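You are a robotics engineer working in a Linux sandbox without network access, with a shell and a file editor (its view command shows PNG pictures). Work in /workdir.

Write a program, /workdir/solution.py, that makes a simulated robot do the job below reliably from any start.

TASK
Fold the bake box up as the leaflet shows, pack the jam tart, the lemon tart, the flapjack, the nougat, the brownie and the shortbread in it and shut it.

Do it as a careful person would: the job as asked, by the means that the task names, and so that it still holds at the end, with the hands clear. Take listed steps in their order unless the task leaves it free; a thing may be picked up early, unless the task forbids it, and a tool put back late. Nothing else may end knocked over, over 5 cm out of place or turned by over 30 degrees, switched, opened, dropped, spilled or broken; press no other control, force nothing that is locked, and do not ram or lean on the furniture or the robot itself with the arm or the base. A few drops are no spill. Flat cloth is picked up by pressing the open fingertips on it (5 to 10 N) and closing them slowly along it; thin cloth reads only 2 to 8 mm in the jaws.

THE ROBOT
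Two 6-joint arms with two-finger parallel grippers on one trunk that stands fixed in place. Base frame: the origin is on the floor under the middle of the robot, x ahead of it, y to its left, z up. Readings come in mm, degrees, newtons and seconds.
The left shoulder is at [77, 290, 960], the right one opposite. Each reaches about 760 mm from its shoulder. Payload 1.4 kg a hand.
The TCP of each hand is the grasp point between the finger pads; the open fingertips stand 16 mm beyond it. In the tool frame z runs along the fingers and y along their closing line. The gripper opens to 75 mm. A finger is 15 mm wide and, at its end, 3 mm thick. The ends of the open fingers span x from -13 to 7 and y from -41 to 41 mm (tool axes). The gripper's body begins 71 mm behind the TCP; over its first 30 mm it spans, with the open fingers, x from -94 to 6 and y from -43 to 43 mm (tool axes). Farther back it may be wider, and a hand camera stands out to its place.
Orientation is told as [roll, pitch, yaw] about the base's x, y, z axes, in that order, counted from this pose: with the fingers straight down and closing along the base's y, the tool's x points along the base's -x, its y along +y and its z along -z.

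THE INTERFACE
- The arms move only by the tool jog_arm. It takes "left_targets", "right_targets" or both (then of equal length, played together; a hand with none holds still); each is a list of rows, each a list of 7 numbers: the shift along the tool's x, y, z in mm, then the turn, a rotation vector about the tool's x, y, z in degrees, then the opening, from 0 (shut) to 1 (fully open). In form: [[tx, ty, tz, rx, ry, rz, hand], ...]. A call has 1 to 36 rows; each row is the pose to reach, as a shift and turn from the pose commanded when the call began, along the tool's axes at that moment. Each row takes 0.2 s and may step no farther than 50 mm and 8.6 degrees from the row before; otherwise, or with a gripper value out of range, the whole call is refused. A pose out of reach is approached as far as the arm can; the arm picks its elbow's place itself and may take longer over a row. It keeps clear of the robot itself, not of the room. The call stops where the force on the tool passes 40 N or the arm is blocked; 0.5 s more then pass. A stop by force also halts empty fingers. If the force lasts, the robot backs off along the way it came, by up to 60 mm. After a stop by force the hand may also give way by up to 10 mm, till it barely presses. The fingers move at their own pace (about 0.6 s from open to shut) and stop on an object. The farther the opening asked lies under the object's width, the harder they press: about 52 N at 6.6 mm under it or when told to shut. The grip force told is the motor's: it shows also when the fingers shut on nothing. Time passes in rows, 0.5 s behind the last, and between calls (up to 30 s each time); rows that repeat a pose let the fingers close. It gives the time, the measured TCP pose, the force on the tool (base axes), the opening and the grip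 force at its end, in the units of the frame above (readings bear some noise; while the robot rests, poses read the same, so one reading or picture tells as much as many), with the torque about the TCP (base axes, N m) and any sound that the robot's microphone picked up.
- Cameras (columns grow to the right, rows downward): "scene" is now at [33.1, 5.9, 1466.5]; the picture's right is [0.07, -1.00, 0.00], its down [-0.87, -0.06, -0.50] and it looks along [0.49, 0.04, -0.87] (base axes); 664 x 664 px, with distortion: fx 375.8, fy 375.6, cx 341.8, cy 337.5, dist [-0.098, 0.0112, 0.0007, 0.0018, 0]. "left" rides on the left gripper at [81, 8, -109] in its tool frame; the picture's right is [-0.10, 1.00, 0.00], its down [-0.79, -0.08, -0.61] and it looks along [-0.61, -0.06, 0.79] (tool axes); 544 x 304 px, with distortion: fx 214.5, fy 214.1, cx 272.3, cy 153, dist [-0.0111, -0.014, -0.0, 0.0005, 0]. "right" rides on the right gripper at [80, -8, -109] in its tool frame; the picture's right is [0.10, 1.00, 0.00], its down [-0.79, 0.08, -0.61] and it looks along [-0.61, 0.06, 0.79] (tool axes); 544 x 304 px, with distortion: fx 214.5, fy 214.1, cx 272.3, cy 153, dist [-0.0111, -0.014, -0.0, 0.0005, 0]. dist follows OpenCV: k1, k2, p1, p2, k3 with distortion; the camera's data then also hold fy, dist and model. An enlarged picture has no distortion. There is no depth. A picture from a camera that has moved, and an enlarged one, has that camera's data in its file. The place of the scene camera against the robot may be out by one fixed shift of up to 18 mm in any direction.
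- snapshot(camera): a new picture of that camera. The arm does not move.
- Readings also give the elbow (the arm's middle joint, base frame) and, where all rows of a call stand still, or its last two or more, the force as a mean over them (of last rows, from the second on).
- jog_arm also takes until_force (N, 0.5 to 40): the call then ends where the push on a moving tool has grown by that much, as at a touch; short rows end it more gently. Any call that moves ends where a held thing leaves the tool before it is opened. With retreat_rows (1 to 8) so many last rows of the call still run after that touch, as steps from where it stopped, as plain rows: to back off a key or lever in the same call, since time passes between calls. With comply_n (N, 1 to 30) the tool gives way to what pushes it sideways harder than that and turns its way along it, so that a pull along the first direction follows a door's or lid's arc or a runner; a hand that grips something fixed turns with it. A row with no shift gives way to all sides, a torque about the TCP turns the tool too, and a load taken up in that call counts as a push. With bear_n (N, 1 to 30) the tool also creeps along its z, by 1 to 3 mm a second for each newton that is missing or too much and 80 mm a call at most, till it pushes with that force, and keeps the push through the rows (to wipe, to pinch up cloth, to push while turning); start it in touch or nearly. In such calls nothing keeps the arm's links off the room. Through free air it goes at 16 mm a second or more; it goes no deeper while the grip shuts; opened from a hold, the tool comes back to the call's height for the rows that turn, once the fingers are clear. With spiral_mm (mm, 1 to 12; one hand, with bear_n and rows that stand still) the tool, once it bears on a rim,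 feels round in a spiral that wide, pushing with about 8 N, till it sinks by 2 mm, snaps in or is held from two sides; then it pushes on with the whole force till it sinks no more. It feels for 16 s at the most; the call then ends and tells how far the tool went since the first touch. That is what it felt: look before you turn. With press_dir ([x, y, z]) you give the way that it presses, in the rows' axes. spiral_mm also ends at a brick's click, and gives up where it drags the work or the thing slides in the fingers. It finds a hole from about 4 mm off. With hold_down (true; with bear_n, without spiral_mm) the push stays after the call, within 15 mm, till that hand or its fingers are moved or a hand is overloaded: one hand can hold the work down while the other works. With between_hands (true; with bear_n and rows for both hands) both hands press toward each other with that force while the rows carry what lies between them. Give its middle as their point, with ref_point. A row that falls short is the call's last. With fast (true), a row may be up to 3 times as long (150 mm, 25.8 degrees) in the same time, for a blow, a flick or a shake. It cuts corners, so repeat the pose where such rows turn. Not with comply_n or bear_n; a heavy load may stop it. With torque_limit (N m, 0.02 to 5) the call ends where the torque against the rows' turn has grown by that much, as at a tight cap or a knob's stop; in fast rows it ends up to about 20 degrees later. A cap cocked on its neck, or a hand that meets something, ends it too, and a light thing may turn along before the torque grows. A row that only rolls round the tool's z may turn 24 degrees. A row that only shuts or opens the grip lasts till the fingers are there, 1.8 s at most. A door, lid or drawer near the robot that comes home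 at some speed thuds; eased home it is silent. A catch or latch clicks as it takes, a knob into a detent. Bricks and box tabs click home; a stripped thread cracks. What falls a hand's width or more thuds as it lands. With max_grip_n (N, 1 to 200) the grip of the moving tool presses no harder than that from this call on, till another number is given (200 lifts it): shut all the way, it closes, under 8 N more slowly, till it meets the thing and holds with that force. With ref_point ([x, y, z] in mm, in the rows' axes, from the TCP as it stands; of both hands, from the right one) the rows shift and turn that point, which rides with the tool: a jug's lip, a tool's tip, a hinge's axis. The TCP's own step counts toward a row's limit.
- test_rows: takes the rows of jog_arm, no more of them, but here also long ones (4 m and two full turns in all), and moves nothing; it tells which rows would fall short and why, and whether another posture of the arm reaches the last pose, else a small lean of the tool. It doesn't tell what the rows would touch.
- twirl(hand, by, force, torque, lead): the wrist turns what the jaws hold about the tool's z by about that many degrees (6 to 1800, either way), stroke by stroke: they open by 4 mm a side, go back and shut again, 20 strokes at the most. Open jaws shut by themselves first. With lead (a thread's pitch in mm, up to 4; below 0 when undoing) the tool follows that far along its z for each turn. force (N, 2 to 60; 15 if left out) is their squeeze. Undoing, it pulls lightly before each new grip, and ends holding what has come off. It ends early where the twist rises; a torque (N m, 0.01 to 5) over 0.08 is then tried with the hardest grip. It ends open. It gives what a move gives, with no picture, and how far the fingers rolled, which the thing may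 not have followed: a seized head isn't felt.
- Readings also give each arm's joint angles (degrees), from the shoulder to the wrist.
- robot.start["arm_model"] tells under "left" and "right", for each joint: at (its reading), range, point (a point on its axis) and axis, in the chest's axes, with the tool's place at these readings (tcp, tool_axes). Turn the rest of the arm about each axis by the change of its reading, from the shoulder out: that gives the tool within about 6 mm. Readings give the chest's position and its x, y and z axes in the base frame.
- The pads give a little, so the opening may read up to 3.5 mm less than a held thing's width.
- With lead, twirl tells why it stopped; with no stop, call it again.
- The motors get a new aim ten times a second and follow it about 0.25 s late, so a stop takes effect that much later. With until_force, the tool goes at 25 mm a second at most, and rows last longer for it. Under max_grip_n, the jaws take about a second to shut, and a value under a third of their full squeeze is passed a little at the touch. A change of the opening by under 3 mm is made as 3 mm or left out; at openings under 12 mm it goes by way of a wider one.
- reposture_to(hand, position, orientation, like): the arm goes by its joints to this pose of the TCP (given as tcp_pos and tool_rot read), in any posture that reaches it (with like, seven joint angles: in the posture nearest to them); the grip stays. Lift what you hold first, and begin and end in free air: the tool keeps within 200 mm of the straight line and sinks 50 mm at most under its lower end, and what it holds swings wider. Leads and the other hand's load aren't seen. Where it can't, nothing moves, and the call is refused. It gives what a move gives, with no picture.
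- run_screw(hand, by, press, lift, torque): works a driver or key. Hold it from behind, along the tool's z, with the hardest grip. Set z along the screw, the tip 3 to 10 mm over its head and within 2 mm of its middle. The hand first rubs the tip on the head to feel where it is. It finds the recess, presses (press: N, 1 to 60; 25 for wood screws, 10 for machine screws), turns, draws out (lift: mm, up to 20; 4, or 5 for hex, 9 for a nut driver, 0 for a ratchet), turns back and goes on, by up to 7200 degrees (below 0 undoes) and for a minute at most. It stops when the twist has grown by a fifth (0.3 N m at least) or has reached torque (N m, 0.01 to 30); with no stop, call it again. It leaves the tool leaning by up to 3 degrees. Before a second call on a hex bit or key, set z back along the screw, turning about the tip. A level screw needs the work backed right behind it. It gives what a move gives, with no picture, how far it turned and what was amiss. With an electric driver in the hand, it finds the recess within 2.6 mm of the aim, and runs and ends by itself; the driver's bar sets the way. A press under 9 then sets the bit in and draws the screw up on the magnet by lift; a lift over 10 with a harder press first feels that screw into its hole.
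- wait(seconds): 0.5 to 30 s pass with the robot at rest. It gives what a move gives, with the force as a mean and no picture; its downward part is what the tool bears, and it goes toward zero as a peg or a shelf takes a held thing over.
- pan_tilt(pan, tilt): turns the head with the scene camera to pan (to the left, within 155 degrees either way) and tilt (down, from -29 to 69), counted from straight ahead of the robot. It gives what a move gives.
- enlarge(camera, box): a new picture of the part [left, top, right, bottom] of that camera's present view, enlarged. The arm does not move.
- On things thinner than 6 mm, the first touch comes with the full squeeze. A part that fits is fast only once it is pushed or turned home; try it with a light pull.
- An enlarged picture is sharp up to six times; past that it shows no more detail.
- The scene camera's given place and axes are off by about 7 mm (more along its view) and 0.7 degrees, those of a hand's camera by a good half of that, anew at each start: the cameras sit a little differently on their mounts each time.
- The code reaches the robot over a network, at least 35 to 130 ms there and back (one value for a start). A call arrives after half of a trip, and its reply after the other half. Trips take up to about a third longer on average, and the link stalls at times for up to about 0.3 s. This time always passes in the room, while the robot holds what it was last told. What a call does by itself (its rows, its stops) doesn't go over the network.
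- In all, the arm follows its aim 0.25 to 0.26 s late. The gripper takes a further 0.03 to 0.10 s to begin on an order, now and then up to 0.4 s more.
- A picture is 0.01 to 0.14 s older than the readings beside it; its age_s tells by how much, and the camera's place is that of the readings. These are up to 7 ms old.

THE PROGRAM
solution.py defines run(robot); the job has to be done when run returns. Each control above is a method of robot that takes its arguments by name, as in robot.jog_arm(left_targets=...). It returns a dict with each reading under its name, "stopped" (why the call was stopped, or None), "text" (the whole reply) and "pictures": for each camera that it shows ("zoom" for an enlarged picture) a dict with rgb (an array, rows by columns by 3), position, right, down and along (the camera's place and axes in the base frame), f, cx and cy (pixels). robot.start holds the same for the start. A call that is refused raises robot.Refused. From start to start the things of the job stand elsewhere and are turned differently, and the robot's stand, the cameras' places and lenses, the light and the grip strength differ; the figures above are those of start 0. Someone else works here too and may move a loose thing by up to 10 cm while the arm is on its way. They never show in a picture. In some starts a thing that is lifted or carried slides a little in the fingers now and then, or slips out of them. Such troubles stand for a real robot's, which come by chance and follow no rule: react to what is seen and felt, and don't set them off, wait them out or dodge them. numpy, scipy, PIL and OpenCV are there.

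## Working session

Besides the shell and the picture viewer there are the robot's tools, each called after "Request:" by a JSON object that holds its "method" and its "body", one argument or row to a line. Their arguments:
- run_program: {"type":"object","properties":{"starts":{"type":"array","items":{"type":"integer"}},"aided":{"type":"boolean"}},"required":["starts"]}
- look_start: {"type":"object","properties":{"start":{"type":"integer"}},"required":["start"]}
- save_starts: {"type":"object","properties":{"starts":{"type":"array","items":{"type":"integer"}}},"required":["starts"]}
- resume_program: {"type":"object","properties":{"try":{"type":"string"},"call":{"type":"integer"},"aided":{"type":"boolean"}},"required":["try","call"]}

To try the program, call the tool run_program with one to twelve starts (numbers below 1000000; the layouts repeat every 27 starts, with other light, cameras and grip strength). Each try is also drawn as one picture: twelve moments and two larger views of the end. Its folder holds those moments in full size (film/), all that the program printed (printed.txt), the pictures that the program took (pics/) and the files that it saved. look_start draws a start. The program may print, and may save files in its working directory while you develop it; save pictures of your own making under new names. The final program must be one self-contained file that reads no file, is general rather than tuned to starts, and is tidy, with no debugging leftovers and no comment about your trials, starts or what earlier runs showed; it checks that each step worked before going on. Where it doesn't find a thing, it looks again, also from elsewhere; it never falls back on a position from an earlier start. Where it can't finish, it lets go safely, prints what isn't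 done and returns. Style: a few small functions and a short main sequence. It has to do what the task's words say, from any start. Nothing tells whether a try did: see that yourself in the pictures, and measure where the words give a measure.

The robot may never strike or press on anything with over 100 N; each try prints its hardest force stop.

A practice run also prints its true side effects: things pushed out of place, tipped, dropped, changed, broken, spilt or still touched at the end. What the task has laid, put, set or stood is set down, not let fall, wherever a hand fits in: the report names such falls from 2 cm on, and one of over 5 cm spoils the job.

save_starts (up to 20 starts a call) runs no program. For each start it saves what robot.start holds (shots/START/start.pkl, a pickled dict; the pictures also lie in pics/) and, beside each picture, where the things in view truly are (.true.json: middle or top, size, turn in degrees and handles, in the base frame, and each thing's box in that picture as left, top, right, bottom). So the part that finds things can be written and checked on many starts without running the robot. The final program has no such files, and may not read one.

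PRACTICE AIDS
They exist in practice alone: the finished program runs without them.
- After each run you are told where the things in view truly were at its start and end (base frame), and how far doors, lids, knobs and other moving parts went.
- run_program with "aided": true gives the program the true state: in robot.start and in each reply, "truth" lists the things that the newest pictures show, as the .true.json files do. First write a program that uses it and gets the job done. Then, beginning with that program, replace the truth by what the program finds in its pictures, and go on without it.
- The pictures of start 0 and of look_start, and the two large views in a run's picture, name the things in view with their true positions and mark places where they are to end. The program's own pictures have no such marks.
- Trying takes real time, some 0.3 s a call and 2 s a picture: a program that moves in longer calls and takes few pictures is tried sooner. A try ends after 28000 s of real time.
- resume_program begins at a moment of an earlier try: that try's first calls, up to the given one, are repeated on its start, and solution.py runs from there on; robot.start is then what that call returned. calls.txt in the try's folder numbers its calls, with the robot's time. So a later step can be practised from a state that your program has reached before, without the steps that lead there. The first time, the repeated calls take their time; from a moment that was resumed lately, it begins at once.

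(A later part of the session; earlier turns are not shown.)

Request:
{"method": "run_program", "body": {
  "starts": [320,321,322,323,324,325,326,327,328,329,330,331]
}}

```text
start 320: the program ran to its end; ended at 1981 s after 855 calls; force stops 0; side effects: none; picture: runs/095_start320/film.png
truly, at the start (base frame, mm): bake box middle [453.0, 111.0, 741.0], turned 4.0 degrees; jam tart middle [549.0, -159.0, 752.0], turned -133.0 degrees; bake box inside top [453.0, 113.0, 743.0], turned 4.0 degrees; lemon tart middle [493.0, -211.0, 752.0], turned -145.0 degrees; flapjack middle [599.0, -215.0, 753.0], turned -134.0 degrees; nougat middle [543.0, -266.0, 754.0], turned -141.0 degrees; brownie middle [650.0, -270.0, 754.0], turned -130.0 degrees; shortbread middle [594.0, -321.0, 752.0], turned -143.0 degrees; bake box left side middle [338.0, 102.0, 741.0], turned to 0.0 degrees (shut 90.0, open 0.0); bake box left front ear middle [346.0, 0.0, 741.0], turned to -0.0 degrees (shut 90.0, open 0.0); bake box left back ear middle [331.0, 202.0, 741.0], turned to 0.0 degrees (shut 90.0, open 0.0); bake box front wall middle [461.0, 11.0, 741.0], turned to -0.0 degrees (shut 90.0, open 0.0); bake box wall top middle [463.0, -16.0, 741.0], turned to -0.0 degrees (shut 90.0, open 0.0); bake box inner wall middle [465.0, -42.0, 741.0], turned to 0.0 degrees (shut 90.0, open 0.0); bake box back wall middle [445.0, 211.0, 741.0], turned to -0.0 degrees (shut 90.0, open 0.0); bake box left lid wing middle [333.0, 301.0, 741.0], turned to 0.0 degrees (shut 90.0, open 0.0)
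truly, at the end (base frame, mm): bake box middle [371.0, 89.0, 741.0], turned -8.0 degrees; jam tart middle [324.0, 124.0, 751.0], turned -124.0 degrees; bake box inside top [372.0, 91.0, 743.0], turned -8.0 degrees; lemon tart middle [429.0, 113.0, 751.0], turned -138.0 degrees; flapjack middle [320.0, 68.0, 752.0], turned -99.0 degrees; nougat middle [380.0, 123.0, 753.0], turned -8.0 degrees; brownie middle [422.0, 52.0, 753.0], turned 173.0 degrees; shortbread middle [371.0, 65.0, 751.0], turned -8.0 degrees; bake box left back ear middle [317.0, 171.0, 765.0], turned to 89.4 degrees (shut 90.0, open 0.0); bake box back wall middle [382.0, 166.0, 765.0], turned to 87.5 degrees (shut 90.0, open 0.0)
truly, parts that move: bake box left side turns from 90 (shut) to 0 (open) degrees: 0 at the start, 0 to 151.6 on the way, 90.2 at the end; bake box left front ear turns from 90 (shut) to 0 (open) degrees: -0 at the start, -39.4 to 128.1 on the way, 89.6 at the end; bake box left back ear turns from 90 (shut) to 0 (open) degrees: 0 at the start, -39.9 to 154.9 on the way, 89.4 at the end; bake box front wall turns from 90 (shut) to 0 (open) degrees: -0 at the start, -0 to 90.6 on the way, 89.5 at the end; bake box wall top turns from 90 (shut) to 0 (open) degrees: -0 at the start, -1.9 to 97.6 on the way, 79.8 at the end; bake box inner wall turns from 90 (shut) to 0 (open) degrees: 0 at the start, -6.6 to 106.3 on the way, 99.2 at the end; bake box back wall turns from 90 (shut) to 0 (open) degrees: -0 at the start, -8 to 90.6 on the way, 87.5 at the end; bake box left lid wing turns from 90 (shut) to 0 (open) degrees: 0 at the start, 0 to 151.7 on the way, 88.7 at the end

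start 321: the program ran to its end; ended at 1863 s after 840 calls; force stops 1, the hardest at 40 N; side effects: none; picture: runs/095_start321/film.png
truly, at the start (base frame, mm): bake box middle [287.0, 206.0, 741.0], turned -101.0 degrees; jam tart middle [341.0, -10.0, 752.0], turned -178.0 degrees; bake box inside top [288.0, 206.0, 743.0], turned -101.0 degrees; lemon tart middle [266.0, -5.0, 752.0], turned 170.0 degrees; flapjack middle [337.0, -85.0, 753.0], turned -179.0 degrees; nougat middle [261.0, -80.0, 754.0], turned 174.0 degrees; brownie middle [332.0, -160.0, 754.0], turned -175.0 degrees; shortbread middle [256.0, -155.0, 752.0], turned 172.0 degrees; baking tray middle [299.0, -83.0, 744.0], turned 177.0 degrees; bake box right side middle [265.0, 93.0, 741.0], turned to 0.0 degrees (shut 90.0, open 0.0); bake box right back ear middle [363.0, 75.0, 741.0], turned to 0.0 degrees (shut 90.0, open 0.0); bake box back wall middle [385.0, 187.0, 741.0], turned to -0.0 degrees (shut 90.0, open 0.0); bake box right front ear middle [164.0, 113.0, 741.0], turned to -0.0 degrees (shut 90.0, open 0.0); bake box front wall middle [188.0, 226.0, 741.0], turned to -0.0 degrees (shut 90.0, open 0.0); bake box right lid wing middle [461.0, 65.0, 741.0], turned to 0.0 degrees (shut 90.0, open 0.0); bake box lid middle [478.0, 169.0, 741.0], turned to -0.0 degrees (shut 90.0, open 0.0)
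truly, at the end (base frame, mm): bake box middle [324.0, 152.0, 741.0], turned -5.0 degrees; bake box inside top [324.0, 154.0, 743.0], turned -5.0 degrees; flapjack middle [270.0, 128.0, 752.0], turned 175.0 degrees; nougat middle [329.0, 191.0, 753.0], turned 175.0 degrees; brownie middle [373.0, 128.0, 753.0], turned 174.0 degrees; shortbread middle [324.0, 127.0, 751.0], turned 175.0 degrees; bake box left back ear middle [265.0, 231.0, 765.0], turned to 89.6 degrees (shut 90.0, open 0.0); bake box back wall middle [330.0, 229.0, 765.0], turned to 89.8 degrees (shut 90.0, open 0.0); bake box left lid wing middle [239.0, 163.0, 767.0], turned to 94.6 degrees (shut 90.0, open 0.0); bake box lid middle [324.0, 157.0, 785.0], turned to 92.9 degrees (shut 90.0, open 0.0); bake box left side middle [232.0, 160.0, 765.0], turned to 89.5 degrees (shut 90.0, open 0.0); baking tray middle [300.0, -80.0, 744.0], turned 176.0 degrees
truly, parts that move: bake box right side turns from 90 (shut) to 0 (open) degrees: 0 at the start, 0 to 150 on the way, 89.1 at the end; bake box right back ear turns from 90 (shut) to 0 (open) degrees: 0 at the start, -34 to 146.1 on the way, 89.6 at the end; bake box back wall turns from 90 (shut) to 0 (open) degrees: -0 at the start, -0.9 to 90.5 on the way, 89.8 at the end; bake box right front ear turns from 90 (shut) to 0 (open) degrees: -0 at the start, -33.5 to 148.5 on the way, 89.6 at the end; bake box front wall turns from 90 (shut) to 0 (open) degrees: -0 at the start, -0.1 to 90.6 on the way, 89.5 at the end; bake box right lid wing turns from 90 (shut) to 0 (open) degrees: 0 at the start, 0 to 148.2 on the way, 87.7 at the end; bake box lid turns from 90 (shut) to 0 (open) degrees: -0 at the start, -0.3 to 92.9 on the way, 92.9 at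 the end; bake box left front ear turns from 90 (shut) to 0 (open) degrees: -0 at the start, -28 to 137 on the way, 89.6 at the end

start 322: the program ran to its end; ended at 169 s after 94 calls; force stops 0; side effects: none; picture: runs/095_start322/film.png
truly, at the start (base frame, mm): bake box middle [348.0, 329.0, 741.0], turned -21.0 degrees; jam tart middle [321.0, -128.0, 752.0], turned 33.0 degrees; bake box inside top [348.0, 331.0, 743.0], turned -21.0 degrees; lemon tart middle [388.0, -93.0, 752.0], turned 21.0 degrees; flapjack middle [286.0, -61.0, 753.0], turned 32.0 degrees; nougat middle [353.0, -26.0, 754.0], turned 25.0 degrees; brownie middle [251.0, 5.0, 754.0], turned 36.0 degrees; shortbread middle [318.0, 40.0, 752.0], turned 23.0 degrees; baking tray middle [320.0, -44.0, 744.0], turned 28.0 degrees; bake box front wall middle [311.0, 236.0, 741.0], turned to -0.0 degrees (shut 90.0, open 0.0); bake box right side middle [455.0, 287.0, 741.0], turned to 0.0 degrees (shut 90.0, open 0.0); bake box wall top middle [302.0, 211.0, 741.0], turned to -0.0 degrees (shut 90.0, open 0.0); bake box back wall middle [384.0, 423.0, 741.0], turned to -0.0 degrees (shut 90.0, open 0.0); bake box left side middle [240.0, 371.0, 741.0], turned to 0.0 degrees (shut 90.0, open 0.0); bake box right front ear middle [418.0, 192.0, 741.0], turned to -0.0 degrees (shut 90.0, open 0.0); bake box inner wall middle [292.0, 186.0, 741.0], turned to 0.0 degrees (shut 90.0, open 0.0)
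truly, at the end (base frame, mm): bake box middle [348.0, 329.0, 741.0], turned -21.0 degrees; jam tart middle [321.0, -128.0, 752.0], turned 33.0 degrees; bake box inside top [348.0, 331.0, 743.0], turned -21.0 degrees; lemon tart middle [388.0, -93.0, 752.0], turned 21.0 degrees; flapjack middle [286.0, -61.0, 753.0], turned 32.0 degrees; nougat middle [353.0, -26.0, 754.0], turned 25.0 degrees; brownie middle [251.0, 5.0, 754.0], turned 36.0 degrees; shortbread middle [318.0, 40.0, 752.0], turned 23.0 degrees; bake box left back ear middle [277.0, 464.0, 741.0], turned to 0.0 degrees (shut 90.0, open 0.0); bake box left lid wing middle [322.0, 552.0, 741.0], turned to 0.0 degrees (shut 90.0, open 0.0); bake box left side middle [240.0, 371.0, 741.0], turned to 0.0 degrees (shut 90.0, open 0.0); bake box back wall middle [384.0, 423.0, 741.0], turned to -0.0 degrees (shut 90.0, open 0.0); bake box lid middle [419.0, 511.0, 741.0], turned to 0.0 degrees (shut 90.0, open 0.0); bake box left front ear middle [203.0, 276.0, 741.0], turned to -0.0 degrees (shut 90.0, open 0.0); bake box lid flap middle [451.0, 595.0, 741.0], turned to 0.0 degrees (shut 90.0, open 0.0); bake box front wall middle [311.0, 236.0, 741.0], turned to -0.0 degrees (shut 90.0, open 0.0)
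truly, parts that move: bake box front wall turns from 90 (shut) to 0 (open) degrees: -0 at the start, -0 to -0 on the way, -0 at the end; bake box right side turns from 90 (shut) to 0 (open) degrees: 0 at the start, 0 to 0 on the way, 0 at the end; bake box wall top turns from 90 (shut) to 0 (open) degrees: -0 at the start, -0 to -0 on the way, -0 at the end; bake box back wall turns from 90 (shut) to 0 (open) degrees: -0 at the start, -0 to -0 on the way, -0 at the end; bake box left side turns from 90 (shut) to 0 (open) degrees: 0 at the start, 0 to 0 on the way, 0 at the end; bake box right front ear turns from 90 (shut) to 0 (open) degrees: -0 at the start, -0 to -0 on the way, -0 at the end; bake box inner wall turns from 90 (shut) to 0 (open) degrees: 0 at the start, 0 to 0 on the way, 0 at the end; bake box left back ear turns from 90 (shut) to 0 (open) degrees: 0 at the start, 0 to 0 on the way, 0 at the end
Not done from this step on: get ready (the other arm is in the way of the right one)

start 323: the program ran to its end; ended at 1839 s after 801 calls; force stops 0; side effects: none; picture: runs/095_start323/film.png
truly, at the start (base frame, mm): bake box middle [345.0, 235.0, 741.0], turned -15.0 degrees; jam tart middle [228.0, -167.0, 752.0], turned 0.0 degrees; bake box inside top [345.0, 236.0, 743.0], turned -15.0 degrees; lemon tart middle [304.0, -173.0, 752.0], turned -12.0 degrees; flapjack middle [235.0, -93.0, 753.0], turned -1.0 degrees; nougat middle [310.0, -99.0, 754.0], turned -8.0 degrees; brownie middle [241.0, -18.0, 754.0], turned 3.0 degrees; shortbread middle [316.0, -24.0, 752.0], turned -10.0 degrees; bake box wall top middle [312.0, 112.0, 741.0], turned to -0.0 degrees (shut 90.0, open 0.0); bake box inner wall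 middle [305.0, 86.0, 741.0], turned to 0.0 degrees (shut 90.0, open 0.0); bake box front wall middle [319.0, 138.0, 741.0], turned to -0.0 degrees (shut 90.0, open 0.0); bake box right front ear middle [430.0, 106.0, 741.0], turned to -0.0 degrees (shut 90.0, open 0.0); bake box left front ear middle [207.0, 165.0, 741.0], turned to -0.0 degrees (shut 90.0, open 0.0); baking tray middle [272.0, -96.0, 744.0], turned -5.0 degrees; bake box right side middle [456.0, 205.0, 741.0], turned to 0.0 degrees (shut 90.0, open 0.0); bake box left side middle [234.0, 264.0, 741.0], turned to 0.0 degrees (shut 90.0, open 0.0)
truly, at the end (base frame, mm): bake box middle [383.0, 165.0, 741.0], turned 9.0 degrees; bake box inside top [383.0, 167.0, 743.0], turned 9.0 degrees; shortbread middle [390.0, 138.0, 751.0], turned 9.0 degrees; bake box back wall middle [371.0, 241.0, 765.0], turned to 89.3 degrees (shut 90.0, open 0.0); bake box lid middle [382.0, 170.0, 785.0], turned to 93.4 degrees (shut 90.0, open 0.0); bake box left lid wing middle [296.0, 155.0, 767.0], turned to 89.0 degrees (shut 90.0, open 0.0); bake box left side middle [292.0, 151.0, 765.0], turned to 89.5 degrees (shut 90.0, open 0.0); baking tray middle [272.0, -95.0, 744.0], turned -5.0 degrees
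truly, parts that move: bake box wall top turns from 90 (shut) to 0 (open) degrees: -0 at the start, -0 to 97.7 on the way, 78.5 at the end; bake box inner wall turns from 90 (shut) to 0 (open) degrees: 0 at the start, -4.4 to 106.3 on the way, 100.5 at the end; bake box front wall turns from 90 (shut) to 0 (open) degrees: -0 at the start, -0.1 to 90.5 on the way, 89.5 at the end; bake box right front ear turns from 90 (shut) to 0 (open) degrees: -0 at the start, -33.4 to 134.8 on the way, 89.6 at the end; bake box left front ear turns from 90 (shut) to 0 (open) degrees: -0 at the start, -27.9 to 149.5 on the way, 89.6 at the end; bake box right side turns from 90 (shut) to 0 (open) degrees: 0 at the start, 0 to 150 on the way, 91.5 at the end; bake box left side turns from 90 (shut) to 0 (open) degrees: 0 at the start, 0 to 146.5 on the way, 89.5 at the end; bake box left lid wing turns from 90 (shut) to 0 (open) degrees: 0 at the start, 0 to 152.7 on the way, 89 at the end

start 324: the program ran to its end; ended at 2025 s after 848 calls; force stops 0; side effects: none; picture: runs/095_start324/film.png
truly, at the start (base frame, mm): bake box middle [484.0, 207.0, 741.0], turned -30.0 degrees; jam tart middle [346.0, -189.0, 752.0], turned -56.0 degrees; bake box inside top [485.0, 208.0, 743.0], turned -30.0 degrees; lemon tart middle [382.0, -256.0, 752.0], turned -68.0 degrees; flapjack middle [412.0, -153.0, 753.0], turned -57.0 degrees; nougat middle [448.0, -220.0, 754.0], turned -64.0 degrees; brownie middle [478.0, -117.0, 754.0], turned -53.0 degrees; shortbread middle [514.0, -184.0, 752.0], turned -66.0 degrees; bake box left front ear middle [333.0, 176.0, 741.0], turned to -0.0 degrees (shut 90.0, open 0.0); baking tray middle [430.0, -187.0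, 744.0], turned -61.0 degrees; bake box inner wall middle [406.0, 74.0, 741.0], turned to 0.0 degrees (shut 90.0, open 0.0); bake box wall top middle [420.0, 97.0, 741.0], turned to -0.0 degrees (shut 90.0, open 0.0); bake box front wall middle [433.0, 120.0, 741.0], turned to -0.0 degrees (shut 90.0, open 0.0); bake box left side middle [384.0, 265.0, 741.0], turned to 0.0 degrees (shut 90.0, open 0.0); bake box right front ear middle [531.0, 60.0, 741.0], turned to -0.0 degrees (shut 90.0, open 0.0); bake box right side middle [583.0, 149.0, 741.0], turned to 0.0 degrees (shut 90.0, open 0.0)
truly, at the end (base frame, mm): bake box middle [384.0, 145.0, 741.0], turned 5.0 degrees; jam tart middle [331.0, 173.0, 751.0], turned 174.0 degrees; bake box inside top [384.0, 147.0, 743.0], turned 5.0 degrees; lemon tart middle [431.0, 180.0, 751.0], turned -49.0 degrees; flapjack middle [334.0, 117.0, 752.0], turned 94.0 degrees; nougat middle [381.0, 178.0, 753.0], turned 5.0 degrees; brownie middle [433.0, 123.0, 753.0], turned -81.0 degrees; shortbread middle [387.0, 113.0, 751.0], turned 4.0 degrees; bake box left back ear middle [313.0, 213.0, 765.0], turned to 89.4 degrees (shut 90.0, open 0.0); bake box back wall middle [378.0, 223.0, 765.0], turned to 87.5 degrees (shut 90.0, open 0.0); baking tray middle [430.0, -187.0, 744.0], turned -61.0 degrees; bake box right back ear middle [443.0, 224.0, 765.0], turned to 89.4 degrees (shut 90.0, open 0.0); bake box lid middle [384.0, 152.0, 785.0], turned to 95.2 degrees (shut 90.0, open 0.0); bake box left lid wing middle [298.0, 143.0, 767.0], turned to 91.6 degrees (shut 90.0, open 0.0); bake box left side middle [293.0, 138.0, 765.0], turned to 89.7 degrees (shut 90.0, open 0.0)
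truly, parts that move: bake box left front ear turns from 90 (shut) to 0 (open) degrees: -0 at the start, -27.9 to 167 on the way, 89.6 at the end; bake box inner wall turns from 90 (shut) to 0 (open) degrees: 0 at the start, -7.3 to 106.8 on the way, 98.9 at the end; bake box wall top turns from 90 (shut) to 0 (open) degrees: -0 at the start, -0.1 to 97.6 on the way, 80.1 at the end; bake box front wall turns from 90 (shut) to 0 (open) degrees: -0 at the start, -0 to 90.5 on the way, 89.5 at the end; bake box left side turns from 90 (shut) to 0 (open) degrees: 0 at the start, 0 to 148.4 on the way, 89.7 at the end; bake box right front ear turns from 90 (shut) to 0 (open) degrees: -0 at the start, -73.5 to 134.5 on the way, 89.6 at the end; bake box right side turns from 90 (shut) to 0 (open) degrees: 0 at the start, 0 to 161.9 on the way, 89.7 at the end; bake box left back ear turns from 90 (shut) to 0 (open) degrees: 0 at the start, -28.3 to 151.3 on the way, 89.4 at the end

start 325: the program ran to its end; ended at 1787 s after 784 calls; force stops 0; side effects: none; picture: runs/095_start325/film.png
truly, at the start (base frame, mm): bake box middle [486.0, 248.0, 741.0], turned -9.0 degrees; jam tart middle [431.0, -115.0, 752.0], turned -65.0 degrees; bake box inside top [486.0, 250.0, 743.0], turned -9.0 degrees; lemon tart middle [457.0, -186.0, 752.0], turned -77.0 degrees; flapjack middle [501.0, -89.0, 753.0], turned -66.0 degrees; nougat middle [528.0, -160.0, 754.0], turned -73.0 degrees; brownie middle [571.0, -63.0, 754.0], turned -62.0 degrees; shortbread middle [598.0, -134.0, 752.0], turned -75.0 degrees; bake box left front ear middle [356.0, 166.0, 741.0], turned to -0.0 degrees (shut 90.0, open 0.0); bake box inner wall middle [461.0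, 97.0, 741.0], turned to 0.0 degrees (shut 90.0, open 0.0); bake box wall top middle [465.0, 123.0, 741.0], turned to -0.0 degrees (shut 90.0, open 0.0); bake box left side middle [372.0, 267.0, 741.0], turned to 0.0 degrees (shut 90.0, open 0.0); bake box front wall middle [470.0, 149.0, 741.0], turned to -0.0 degrees (shut 90.0, open 0.0); bake box left back ear middle [388.0, 365.0, 741.0], turned to 0.0 degrees (shut 90.0, open 0.0); bake box right front ear middle [583.0, 129.0, 741.0], turned to -0.0 degrees (shut 90.0, open 0.0); bake box back wall middle [502.0, 347.0, 741.0], turned to -0.0 degrees (shut 90.0, open 0.0)
truly, at the end (base frame, mm): bake box middle [364.0, 94.0, 741.0], turned -3.0 degrees; jam tart middle [317.0, 129.0, 751.0], turned 126.0 degrees; bake box inside top [364.0, 96.0, 743.0], turned -3.0 degrees; lemon tart middle [419.0, 125.0, 751.0], turned -64.0 degrees; flapjack middle [309.0, 73.0, 752.0], turned 85.0 degrees; nougat middle [368.0, 131.0, 753.0], turned -5.0 degrees; brownie middle [412.0, 66.0, 753.0], turned -90.0 degrees; shortbread middle [365.0, 78.0, 751.0], turned -4.0 degrees; bake box left back ear middle [303.0, 171.0, 765.0], turned to 89.4 degrees (shut 90.0, open 0.0); bake box back wall middle [368.0, 172.0, 765.0], turned to 88.0 degrees (shut 90.0, open 0.0)
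truly, parts that move: bake box left front ear turns from 90 (shut) to 0 (open) degrees: -0 at the start, -27.9 to 123.9 on the way, 89.6 at the end; bake box inner wall turns from 90 (shut) to 0 (open) degrees: 0 at the start, -1.5 to 109.3 on the way, 98.4 at the end; bake box wall top turns from 90 (shut) to 0 (open) degrees: -0 at the start, -0.2 to 88.3 on the way, 80.6 at the end; bake box left side turns from 90 (shut) to 0 (open) degrees: 0 at the start, 0 to 148.4 on the way, 89.6 at the end; bake box front wall turns from 90 (shut) to 0 (open) degrees: -0 at the start, -0 to 90.6 on the way, 89.5 at the end; bake box left back ear turns from 90 (shut) to 0 (open) degrees: 0 at the start, -28.3 to 147.9 on the way, 89.4 at the end; bake box right front ear turns from 90 (shut) to 0 (open) degrees: -0 at the start, -68.2 to 136.2 on the way, 89.6 at the end; bake box back wall turns from 90 (shut) to 0 (open) degrees: -0 at the start, -7.4 to 90.6 on the way, 88 at the end

start 326: the program ran to its end; ended at 1728 s after 780 calls; force stops 0; side effects: none; picture: runs/095_start326/film.png
truly, at the start (base frame, mm): bake box middle [393.0, 192.0, 741.0], turned 7.0 degrees; jam tart middle [399.0, -97.0, 752.0], turned -138.0 degrees; bake box inside top [392.0, 194.0, 743.0], turned 7.0 degrees; lemon tart middle [339.0, -143.0, 752.0], turned -150.0 degrees; flapjack middle [444.0, -157.0, 753.0], turned -139.0 degrees; nougat middle [384.0, -203.0, 754.0], turned -146.0 degrees; brownie middle [489.0, -217.0, 754.0], turned -135.0 degrees; shortbread middle [429.0, -263.0, 752.0], turned -148.0 degrees; bake box left front ear middle [291.0, 77.0, 741.0], turned to -0.0 degrees (shut 90.0, open 0.0); baking tray middle [414.0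, -180.0, 744.0], turned -143.0 degrees; bake box front wall middle [405.0, 92.0, 741.0], turned to -0.0 degrees (shut 90.0, open 0.0); bake box wall top middle [408.0, 66.0, 741.0], turned to -0.0 degrees (shut 90.0, open 0.0); bake box inner wall middle [411.0, 40.0, 741.0], turned to 0.0 degrees (shut 90.0, open 0.0); bake box left side middle [278.0, 178.0, 741.0], turned to 0.0 degrees (shut 90.0, open 0.0); bake box right front ear middle [519.0, 104.0, 741.0], turned to -0.0 degrees (shut 90.0, open 0.0); bake box left back ear middle [267.0, 277.0, 741.0], turned to 0.0 degrees (shut 90.0, open 0.0)
truly, at the end (base frame, mm): bake box middle [364.0, 109.0, 741.0], turned -5.0 degrees; bake box inside top [364.0, 110.0, 743.0], turned -5.0 degrees; lemon tart middle [417.0, 132.0, 751.0], turned -140.0 degrees; flapjack middle [309.0, 90.0, 752.0], turned -7.0 degrees; nougat middle [368.0, 142.0, 753.0], turned -5.0 degrees; brownie middle [414.0, 77.0, 753.0], turned 174.0 degrees; shortbread middle [362.0, 85.0, 751.0], turned -6.0 degrees; bake box left back ear middle [306.0, 188.0, 765.0], turned to 89.4 degrees (shut 90.0, open 0.0); bake box back wall middle [371.0, 186.0, 765.0], turned to 87.5 degrees (shut 90.0, open 0.0); baking tray middle [414.0, -180.0, 744.0], turned -143.0 degrees; bake box left lid wing middle [279.0, 121.0, 767.0], turned to 92.9 degrees (shut 90.0, open 0.0); bake box left side middle [273.0, 117.0, 765.0], turned to 89.7 degrees (shut 90.0, open 0.0); bake box lid middle [365.0, 116.0, 785.0], turned to 95.2 degrees (shut 90.0, open 0.0)
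truly, parts that move: bake box left front ear turns from 90 (shut) to 0 (open) degrees: -0 at the start, -32.9 to 124.1 on the way, 89.6 at the end; bake box front wall turns from 90 (shut) to 0 (open) degrees: -0 at the start, -0.1 to 90.6 on the way, 89.5 at the end; bake box wall top turns from 90 (shut) to 0 (open) degrees: -0 at the start, -0.1 to 95.3 on the way, 79.3 at the end; bake box inner wall turns from 90 (shut) to 0 (open) degrees: 0 at the start, 0 to 106.5 on the way, 99.7 at the end; bake box left side turns from 90 (shut) to 0 (open) degrees: 0 at the start, 0 to 149.9 on the way, 89.7 at the end; bake box right front ear turns from 90 (shut) to 0 (open) degrees: -0 at the start, -44.9 to 136.8 on the way, 89.6 at the end; bake box left back ear turns from 90 (shut) to 0 (open) degrees: 0 at the start, -33.5 to 147.7 on the way, 89.4 at the end; bake box left lid wing turns from 90 (shut) to 0 (open) degrees: 0 at the start, 0 to 159.4 on the way, 92.9 at the end

start 327: the program ran to its end; ended at 1744 s after 767 calls; force stops 0; side effects: none; picture: runs/095_start327/film.png
truly, at the start (base frame, mm): bake box middle [416.0, 239.0, 741.0], turned -98.0 degrees; jam tart middle [296.0, -145.0, 752.0], turned -26.0 degrees; bake box inside top [418.0, 239.0, 743.0], turned -98.0 degrees; lemon tart middle [361.0, -185.0, 752.0], turned -38.0 degrees; flapjack middle [335.0, -81.0, 753.0], turned -27.0 degrees; nougat middle [400.0, -121.0, 754.0], turned -34.0 degrees; brownie middle [374.0, -17.0, 754.0], turned -23.0 degrees; shortbread middle [439.0, -57.0, 752.0], turned -36.0 degrees; bake box right front ear middle [299.0, 140.0, 741.0], turned to -0.0 degrees (shut 90.0, open 0.0); bake box right side middle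 [401.0, 125.0, 741.0], turned to 0.0 degrees (shut 90.0, open 0.0); baking tray middle [367.0, -101.0, 744.0], turned -31.0 degrees; bake box front wall middle [317.0, 253.0, 741.0], turned to -0.0 degrees (shut 90.0, open 0.0); bake box wall top middle [290.0, 257.0, 741.0], turned to -0.0 degrees (shut 90.0, open 0.0); bake box inner wall middle [264.0, 260.0, 741.0], turned to 0.0 degrees (shut 90.0, open 0.0); bake box right back ear middle [499.0, 112.0, 741.0], turned to 0.0 degrees (shut 90.0, open 0.0); bake box back wall middle [516.0, 226.0, 741.0], turned to -0.0 degrees (shut 90.0, open 0.0)
truly, at the end (base frame, mm): bake box middle [378.0, 173.0, 741.0], turned 8.0 degrees; bake box inside top [377.0, 175.0, 743.0], turned 8.0 degrees; lemon tart middle [428.0, 211.0, 751.0], turned 163.0 degrees; nougat middle [374.0, 209.0, 753.0], turned 6.0 degrees; brownie middle [431.0, 152.0, 753.0], turned 15.0 degrees; shortbread middle [382.0, 151.0, 751.0], turned 8.0 degrees; bake box back wall middle [366.0, 250.0, 765.0], turned to 87.5 degrees (shut 90.0, open 0.0); bake box right back ear middle [432.0, 255.0, 765.0], turned to 89.4 degrees (shut 90.0, open 0.0); bake box left lid wing middle [292.0, 165.0, 767.0], turned to 93.4 degrees (shut 90.0, open 0.0); bake box lid middle [377.0, 180.0, 785.0], turned to 95.1 degrees (shut 90.0, open 0.0); bake box left side middle [288.0, 160.0, 765.0], turned to 91.4 degrees (shut 90.0, open 0.0); baking tray middle [369.0, -100.0, 744.0], turned -31.0 degrees
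truly, parts that move: bake box right front ear turns from 90 (shut) to 0 (open) degrees: -0 at the start, -60 to 163.3 on the way, 89.6 at the end; bake box right side turns from 90 (shut) to 0 (open) degrees: 0 at the start, 0 to 156.3 on the way, 89.6 at the end; bake box front wall turns from 90 (shut) to 0 (open) degrees: -0 at the start, -0.5 to 90.7 on the way, 89.5 at the end; bake box wall top turns from 90 (shut) to 0 (open) degrees: -0 at the start, -0.1 to 98.9 on the way, 80 at the end; bake box inner wall turns from 90 (shut) to 0 (open) degrees: 0 at the start, -8.2 to 104.2 on the way, 99 at the end; bake box right back ear turns from 90 (shut) to 0 (open) degrees: 0 at the start, -59.9 to 156.9 on the way, 89.4 at the end; bake box back wall turns from 90 (shut) to 0 (open) degrees: -0 at the start, -2.4 to 90.5 on the way, 87.5 at the end; bake box left front ear turns from 90 (shut) to 0 (open) degrees: -0 at the start, -75.9 to 154.4 on the way, 89.6 at the end

start 328: the program ran to its end; ended at 2056 s after 876 calls; force stops 0; side effects: none; picture: runs/095_start328/film.png
truly, at the start (base frame, mm): bake box middle [462.0, 114.0, 741.0], turned -40.0 degrees; jam tart middle [435.0, -348.0, 752.0], turned 24.0 degrees; bake box inside top [463.0, 115.0, 743.0], turned -40.0 degrees; lemon tart middle [506.0, -323.0, 752.0], turned 12.0 degrees; flapjack middle [410.0, -277.0, 753.0], turned 23.0 degrees; nougat middle [482.0, -252.0, 754.0], turned 16.0 degrees; brownie middle [385.0, -206.0, 754.0], turned 27.0 degrees; shortbread middle [457.0, -181.0, 752.0], turned 14.0 degrees; bake box left front ear middle [308.0, 109.0, 741.0], turned to -0.0 degrees (shut 90.0, open 0.0); bake box inner wall middle [364.0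, -4.0, 741.0], turned to 0.0 degrees (shut 90.0, open 0.0); bake box wall top middle [381.0, 16.0, 741.0], turned to -0.0 degrees (shut 90.0, open 0.0); bake box front wall middle [398.0, 37.0, 741.0], turned to -0.0 degrees (shut 90.0, open 0.0); bake box left side middle [373.0, 188.0, 741.0], turned to 0.0 degrees (shut 90.0, open 0.0); baking tray middle [446.0, -264.0, 744.0], turned 19.0 degrees; bake box right front ear middle [485.0, -38.0, 741.0], turned to -0.0 degrees (shut 90.0, open 0.0); bake box right side middle [550.0, 40.0, 741.0], turned to 0.0 degrees (shut 90.0, open 0.0)
truly, at the end (base frame, mm): bake box middle [411.0, 64.0, 741.0], turned -1.0 degrees; jam tart middle [355.0, 94.0, 751.0], turned 39.0 degrees; bake box inside top [411.0, 66.0, 743.0], turned -1.0 degrees; lemon tart middle [469.0, 93.0, 751.0], turned 27.0 degrees; flapjack middle [357.0, 40.0, 752.0], turned 90.0 degrees; nougat middle [410.0, 100.0, 753.0], turned 179.0 degrees; brownie middle [462.0, 37.0, 753.0], turned -1.0 degrees; shortbread middle [410.0, 41.0, 751.0], turned 179.0 degrees; baking tray middle [449.0, -265.0, 744.0], turned 20.0 degrees; bake box left back ear middle [346.0, 139.0, 765.0], turned to 89.4 degrees (shut 90.0, open 0.0)
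truly, parts that move: bake box left front ear turns from 90 (shut) to 0 (open) degrees: -0 at the start, -29.1 to 164.1 on the way, 89.6 at the end; bake box inner wall turns from 90 (shut) to 0 (open) degrees: 0 at the start, -2.5 to 106.9 on the way, 99 at the end; bake box wall top turns from 90 (shut) to 0 (open) degrees: -0 at the start, -0.1 to 97.4 on the way, 80 at the end; bake box front wall turns from 90 (shut) to 0 (open) degrees: -0 at the start, -0.1 to 90.6 on the way, 89.5 at the end; bake box left side turns from 90 (shut) to 0 (open) degrees: 0 at the start, 0 to 147 on the way, 88.8 at the end; bake box right front ear turns from 90 (shut) to 0 (open) degrees: -0 at the start, -43.6 to 131 on the way, 89.6 at the end; bake box right side turns from 90 (shut) to 0 (open) degrees: 0 at the start, 0 to 150.6 on the way, 89.8 at the end; bake box left back ear turns from 90 (shut) to 0 (open) degrees: 0 at the start, -29 to 147 on the way, 89.4 at the end

start 329: the program ran to its end; ended at 1832 s after 802 calls; force stops 0; side effects: none; picture: runs/095_start329/film.png
truly, at the start (base frame, mm): bake box middle [499.0, 241.0, 741.0], turned -39.0 degrees; jam tart middle [486.0, -157.0, 752.0], turned -21.0 degrees; bake box inside top [500.0, 243.0, 743.0], turned -39.0 degrees; lemon tart middle [555.0, -190.0, 752.0], turned -33.0 degrees; flapjack middle [520.0, -89.0, 753.0], turned -22.0 degrees; nougat middle [588.0, -123.0, 754.0], turned -29.0 degrees; brownie middle [553.0, -22.0, 754.0], turned -18.0 degrees; shortbread middle [621.0, -56.0, 752.0], turned -31.0 degrees; bake box inner wall middle [402.0, 122.0, 741.0], turned to 0.0 degrees (shut 90.0, open 0.0); bake box left front ear middle [345.0, 234.0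, 741.0], turned to -0.0 degrees (shut 90.0, open 0.0); bake box wall top middle [419.0, 143.0, 741.0], turned to -0.0 degrees (shut 90.0, open 0.0); bake box front wall middle [436.0, 164.0, 741.0], turned to -0.0 degrees (shut 90.0, open 0.0); bake box left side middle [409.0, 314.0, 741.0], turned to 0.0 degrees (shut 90.0, open 0.0); bake box right front ear middle [524.0, 89.0, 741.0], turned to -0.0 degrees (shut 90.0, open 0.0); bake box right side middle [588.0, 169.0, 741.0], turned to 0.0 degrees (shut 90.0, open 0.0); bake box left back ear middle [472.0, 391.0, 741.0], turned to 0.0 degrees (shut 90.0, open 0.0)
truly, at the end (base frame, mm): bake box middle [366.0, 109.0, 741.0], turned 1.0 degrees; jam tart middle [315.0, 139.0, 751.0], turned -5.0 degrees; bake box inside top [366.0, 111.0, 743.0], turned 1.0 degrees; lemon tart middle [422.0, 142.0, 751.0], turned -19.0 degrees; flapjack middle [316.0, 83.0, 752.0], turned 90.0 degrees; nougat middle [366.0, 142.0, 753.0], turned 0.0 degrees; brownie middle [424.0, 83.0, 753.0], turned -88.0 degrees; shortbread middle [369.0, 87.0, 751.0], turned 2.0 degrees; bake box left back ear middle [300.0, 181.0, 765.0], turned to 89.5 degrees (shut 90.0, open 0.0); bake box back wall middle [365.0, 186.0, 765.0], turned to 89.2 degrees (shut 90.0, open 0.0); bake box right back ear middle [430.0, 183.0, 765.0], turned to 89.5 degrees (shut 90.0, open 0.0)
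truly, parts that move: bake box inner wall turns from 90 (shut) to 0 (open) degrees: 0 at the start, -8.2 to 99.9 on the way, 97.5 at the end; bake box left front ear turns from 90 (shut) to 0 (open) degrees: -0 at the start, -25.9 to 123.2 on the way, 89.6 at the end; bake box wall top turns from 90 (shut) to 0 (open) degrees: -0 at the start, -0 to 97.7 on the way, 81.9 at the end; bake box front wall turns from 90 (shut) to 0 (open) degrees: -0 at the start, -0.1 to 90.8 on the way, 89.5 at the end; bake box left side turns from 90 (shut) to 0 (open) degrees: 0 at the start, 0 to 145.4 on the way, 89.6 at the end; bake box right front ear turns from 90 (shut) to 0 (open) degrees: -0 at the start, -38.8 to 135.9 on the way, 89.6 at the end; bake box right side turns from 90 (shut) to 0 (open) degrees: 0 at the start, 0 to 151.5 on the way, 89.6 at the end; bake box left back ear turns from 90 (shut) to 0 (open) degrees: 0 at the start, -25.8 to 150.8 on the way, 89.5 at the end

start 330: the program ran to its end; ended at 1837 s after 801 calls; force stops 0; side effects: none; picture: runs/095_start330/film.png
truly, at the start (base frame, mm): bake box middle [559.0, 244.0, 741.0], turned 32.0 degrees; jam tart middle [459.0, -244.0, 752.0], turned -14.0 degrees; bake box inside top [558.0, 246.0, 743.0], turned 32.0 degrees; lemon tart middle [531.0, -269.0, 752.0], turned -26.0 degrees; flapjack middle [484.0, -174.0, 753.0], turned -15.0 degrees; nougat middle [555.0, -199.0, 754.0], turned -22.0 degrees; brownie middle [508.0, -103.0, 754.0], turned -11.0 degrees; shortbread middle [580.0, -128.0, 752.0], turned -24.0 degrees; bake box left side middle [462.0, 183.0, 741.0], turned to 0.0 degrees (shut 90.0, open 0.0); bake box left back ear middle [409.0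, 267.0, 741.0], turned to 0.0 degrees (shut 90.0, open 0.0); bake box left front ear middle [517.0, 96.0, 741.0], turned to -0.0 degrees (shut 90.0, open 0.0); bake box left lid wing middle [364.0, 356.0, 741.0], turned to 0.0 degrees (shut 90.0, open 0.0); bake box back wall middle [505.0, 329.0, 741.0], turned to -0.0 degrees (shut 90.0, open 0.0); bake box front wall middle [613.0, 160.0, 741.0], turned to -0.0 degrees (shut 90.0, open 0.0); bake box lid middle [455.0, 409.0, 741.0], turned to 0.0 degrees (shut 90.0, open 0.0); bake box wall top middle [627.0, 137.0, 741.0], turned to -0.0 degrees (shut 90.0, open 0.0)
truly, at the end (base frame, mm): bake box middle [374.0, 105.0, 741.0], turned 0.0 degrees; jam tart middle [324.0, 134.0, 751.0], turned 0.0 degrees; bake box inside top [374.0, 107.0, 743.0], turned 0.0 degrees; lemon tart middle [431.0, 136.0, 751.0], turned -11.0 degrees; flapjack middle [322.0, 80.0, 752.0], turned 90.0 degrees; nougat middle [375.0, 138.0, 753.0], turned -1.0 degrees; brownie middle [423.0, 81.0, 753.0], turned -83.0 degrees; shortbread middle [377.0, 82.0, 751.0], turned -2.0 degrees; bake box left back ear middle [310.0, 179.0, 765.0], turned to 89.5 degrees (shut 90.0, open 0.0); bake box back wall middle [374.0, 183.0, 765.0], turned to 87.5 degrees (shut 90.0, open 0.0); baking tray middle [520.0, -186.0, 744.0], turned -19.0 degrees; bake box right back ear middle [440.0, 179.0, 765.0], turned to 89.4 degrees (shut 90.0, open 0.0)
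truly, parts that move: bake box left side turns from 90 (shut) to 0 (open) degrees: 0 at the start, 0 to 162.3 on the way, 90.9 at the end; bake box left back ear turns from 90 (shut) to 0 (open) degrees: 0 at the start, -76.7 to 158.7 on the way, 89.5 at the end; bake box left front ear turns from 90 (shut) to 0 (open) degrees: -0 at the start, -76.4 to 150.4 on the way, 89.6 at the end; bake box left lid wing turns from 90 (shut) to 0 (open) degrees: 0 at the start, 0 to 155.6 on the way, 91 at the end; bake box back wall turns from 90 (shut) to 0 (open) degrees: -0 at the start, -4.4 to 90.6 on the way, 87.5 at the end; bake box front wall turns from 90 (shut) to 0 (open) degrees: -0 at the start, -0.1 to 90.5 on the way, 89.5 at the end; bake box lid turns from 90 (shut) to 0 (open) degrees: 0 at the start, -0.5 to 95.2 on the way, 95.2 at the end; bake box wall top turns from 90 (shut) to 0 (open) degrees: -0 at the start, -0.2 to 98 on the way, 79.9 at the end

start 331: the program ran to its end; ended at 2087 s after 881 calls; force stops 0; side effects: none; picture: runs/095_start331/film.png
truly, at the start (base frame, mm): bake box middle [506.0, 220.0, 741.0], turned 11.0 degrees; jam tart middle [516.0, -231.0, 752.0], turned -14.0 degrees; bake box inside top [505.0, 221.0, 743.0], turned 11.0 degrees; lemon tart middle [588.0, -256.0, 752.0], turned -26.0 degrees; flapjack middle [541.0, -160.0, 753.0], turned -15.0 degrees; nougat middle [613.0, -186.0, 754.0], turned -22.0 degrees; brownie middle [566.0, -90.0, 754.0], turned -11.0 degrees; shortbread middle [638.0, -115.0, 752.0], turned -24.0 degrees; bake box left front ear middle [413.0, 97.0, 741.0], turned to -0.0 degrees (shut 90.0, open 0.0); bake box left side middle [393.0, 197.0, 741.0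], turned to 0.0 degrees (shut 90.0, open 0.0); bake box left back ear middle [374.0, 295.0, 741.0], turned to 0.0 degrees (shut 90.0, open 0.0); bake box front wall middle [525.0, 121.0, 741.0], turned to -0.0 degrees (shut 90.0, open 0.0); bake box wall top middle [530.0, 95.0, 741.0], turned to -0.0 degrees (shut 90.0, open 0.0); bake box inner wall middle [535.0, 69.0, 741.0], turned to 0.0 degrees (shut 90.0, open 0.0); bake box back wall middle [486.0, 318.0, 741.0], turned to -0.0 degrees (shut 90.0, open 0.0); bake box left lid wing middle [365.0, 394.0, 741.0], turned to 0.0 degrees (shut 90.0, open 0.0)
truly, at the end (base frame, mm): bake box middle [353.0, 136.0, 741.0], turned 2.0 degrees; jam tart middle [301.0, 168.0, 751.0], turned -178.0 degrees; bake box inside top [353.0, 138.0, 743.0], turned 2.0 degrees; lemon tart middle [405.0, 170.0, 751.0], turned -10.0 degrees; flapjack middle [301.0, 113.0, 752.0], turned 94.0 degrees; nougat middle [353.0, 175.0, 753.0], turned 2.0 degrees; brownie middle [404.0, 113.0, 753.0], turned 6.0 degrees; shortbread middle [355.0, 114.0, 751.0], turned 2.0 degrees; bake box left back ear middle [285.0, 207.0, 765.0], turned to 89.4 degrees (shut 90.0, open 0.0); bake box back wall middle [350.0, 214.0, 765.0], turned to 87.5 degrees (shut 90.0, open 0.0); bake box right back ear middle [415.0, 213.0, 765.0], turned to 89.4 degrees (shut 90.0, open 0.0); bake box left lid wing middle [266.0, 138.0, 767.0], turned to 90.1 degrees (shut 90.0, open 0.0); bake box lid middle [353.0, 143.0, 785.0], turned to 95.2 degrees (shut 90.0, open 0.0); bake box left side middle [262.0, 133.0, 765.0], turned to 89.7 degrees (shut 90.0, open 0.0)
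truly, parts that move: bake box left front ear turns from 90 (shut) to 0 (open) degrees: -0 at the start, -48.6 to 148.1 on the way, 89.6 at the end; bake box left side turns from 90 (shut) to 0 (open) degrees: 0 at the start, 0 to 154.4 on the way, 89.7 at the end; bake box left back ear turns from 90 (shut) to 0 (open) degrees: 0 at the start, -49 to 152.4 on the way, 89.4 at the end; bake box front wall turns from 90 (shut) to 0 (open) degrees: -0 at the start, -0.1 to 90.6 on the way, 89.5 at the end; bake box wall top turns from 90 (shut) to 0 (open) degrees: -0 at the start, -0.1 to 98.2 on the way, 78.8 at the end; bake box inner wall turns from 90 (shut) to 0 (open) degrees: 0 at the start, -0.1 to 106.8 on the way, 100.2 at the end; bake box back wall turns from 90 (shut) to 0 (open) degrees: -0 at the start, -8.7 to 90.5 on the way, 87.5 at the end; bake box left lid wing turns from 90 (shut) to 0 (open) degrees: 0 at the start, 0 to 154.6 on the way, 90.1 at the end
```

View /workdir/runs/095_start322/film.png

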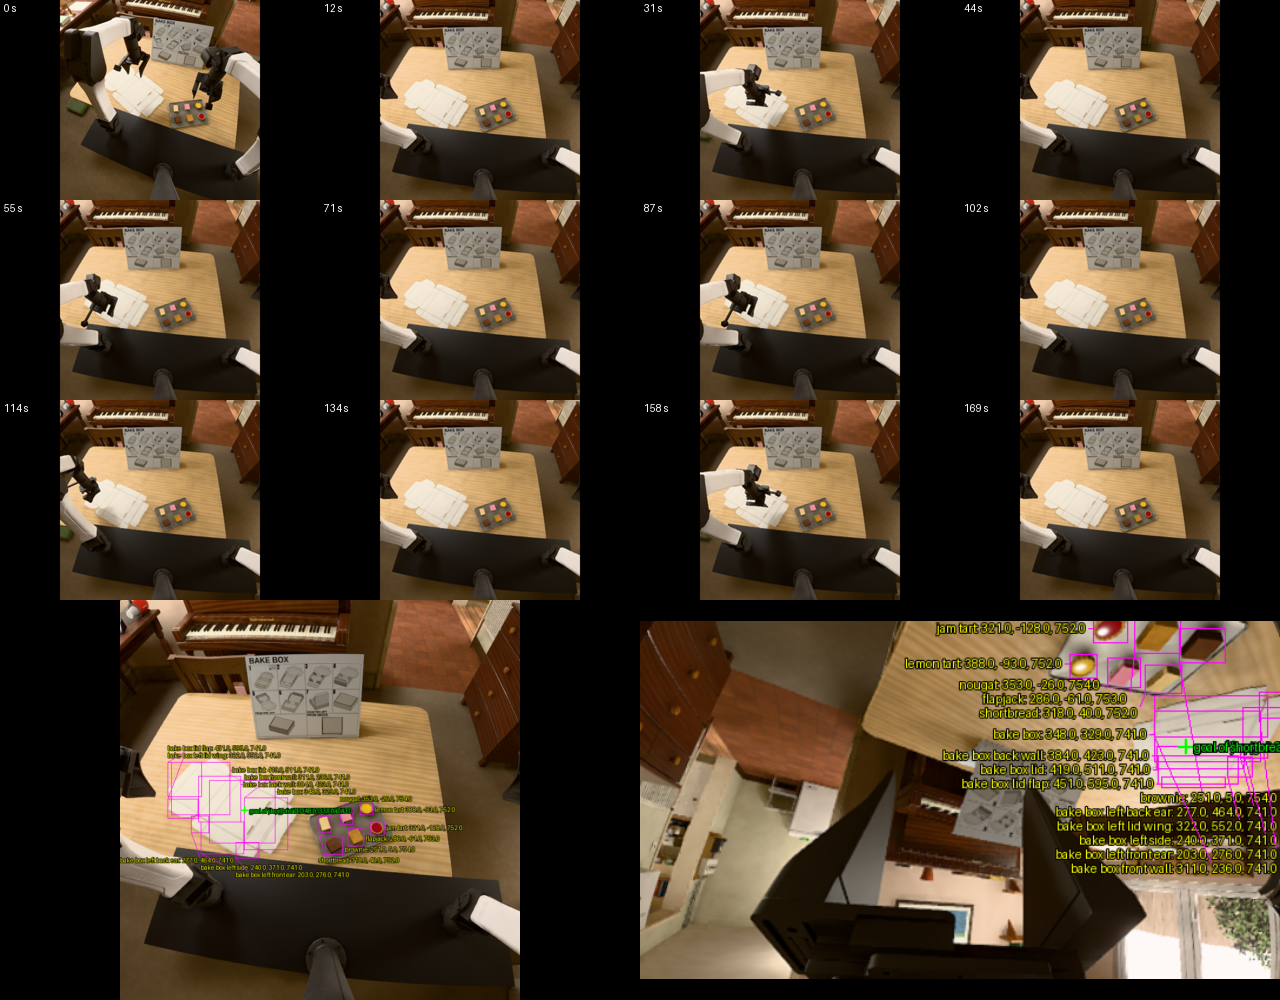

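```bash
cd /workdir; cat runs/095_start322/printed.txt; cat runs/095_start322/calls.txt | cut -c1-160; ls runs/095_start322 runs/095_start322/film runs/095_start322/pics | head -100; for s in 320 321 323 324 325 326 327 328 329 330 331; do echo $s $(cat runs/095_start$s/printed.txt); done
```

```text
Not done from this step on: get ready (the other arm is in the way of the right one)
1 3.6 s jog_arm
2 4.5 s reposture_to
3 8.3 s jog_arm
4 9.2 s reposture_to
5 10.5 s pan_tilt
6 11.6 s wait
7 11.8 s snapshot
8 17.1 s jog_arm
9 18.2 s wait
10 18.3 s snapshot
11 21.7 s jog_arm
12 22.8 s wait
13 23.0 s snapshot
14 26.3 s jog_arm
15 27.4 s wait
16 27.6 s snapshot
17 31.1 s jog_arm
18 32.2 s wait
19 32.4 s snapshot
20 38.6 s jog_arm
21 40.0 s jog_arm
22 41.2 s jog_arm
23 42.3 s pan_tilt
24 43.5 s wait
25 43.6 s snapshot
26 49.0 s jog_arm
27 50.1 s wait
28 50.2 s snapshot
29 53.6 s jog_arm
30 54.7 s wait
31 54.8 s snapshot
32 58.2 s jog_arm
33 59.3 s wait
34 59.4 s snapshot
35 63.0 s jog_arm
36 64.1 s wait
37 64.2 s snapshot
38 70.5 s jog_arm
39 71.8 s jog_arm
40 73.1 s jog_arm
41 74.2 s pan_tilt
42 75.3 s wait
43 75.5 s snapshot
44 80.8 s jog_arm
45 82.0 s wait
46 82.1 s snapshot
47 85.4 s jog_arm
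48 86.5 s wait
49 86.6 s snapshot
50 90.0 s jog_arm
51 91.1 s wait
52 91.2 s snapshot
53 94.8 s jog_arm
54 95.9 s wait
55 96.0 s snapshot
56 102.3 s jog_arm
57 103.7 s jog_arm
58 104.9 s jog_arm
59 106.0 s pan_tilt
60 107.1 s wait
61 107.2 s snapshot
62 112.7 s jog_arm
63 113.9 s wait
64 114.0 s snapshot
65 117.3 s jog_arm
66 118.5 s wait
67 118.6 s snapshot
68 121.9 s jog_arm
69 123.0 s wait
70 123.2 s snapshot
71 126.7 s jog_arm
72 127.8 s wait
73 128.0 s snapshot
74 134.2 s jog_arm
75 135.6 s jog_arm
76 136.8 s jog_arm
77 138.0 s pan_tilt
78 139.1 s wait
79 139.2 s snapshot
80 144.5 s jog_arm
81 145.7 s wait
82 145.8 s snapshot
83 149.1 s jog_arm
84 150.2 s wait
85 150.3 s snapshot
86 153.7 s jog_arm
87 154.8 s wait
88 154.9 s snapshot
89 158.5 s jog_arm
90 159.6 s wait
91 159.7 s snapshot
92 165.9 s jog_arm
93 167.3 s jog_arm
94 168.5 s jog_arm
runs/095_start322:
calls.txt
film
film.png
pics
printed.txt
solution.py

runs/095_start322/film:
00_0s.png
01_12s.png
02_31s.png
03_44s.png
04_55s.png
05_71s.png
06_87s.png
07_102s.png
08_114s.png
09_134s.png
10_158s.png
11_169s.png

runs/095_start322/pics:
000_left.json
000_left.png
000_right.json
000_right.png
000_scene.json
000_scene.png
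008_scene.json
008_scene.png
012_left.json
012_left.png
016_left.json
016_left.png
019_left.json
019_left.png
023_left.json
023_left.png
030_scene.json
030_scene.png
034_left.json
034_left.png
038_left.json
038_left.png
041_left.json
041_left.png
045_left.json
045_left.png
052_scene.json
052_scene.png
056_left.json
056_left.png
060_left.json
060_left.png
063_left.json
063_left.png
067_left.json
067_left.png
074_scene.json
074_scene.png
078_left.json
078_left.png
081_left.json
081_left.png
085_left.json
085_left.png
088_left.json
088_left.png
095_scene.json
095_scene.png
098_left.json
098_left.png
102_left.json
102_left.png
105_left.json
105_left.png
109_left.json
109_left.png
320
321
323
324
325
326
327
328
329
330
331
```

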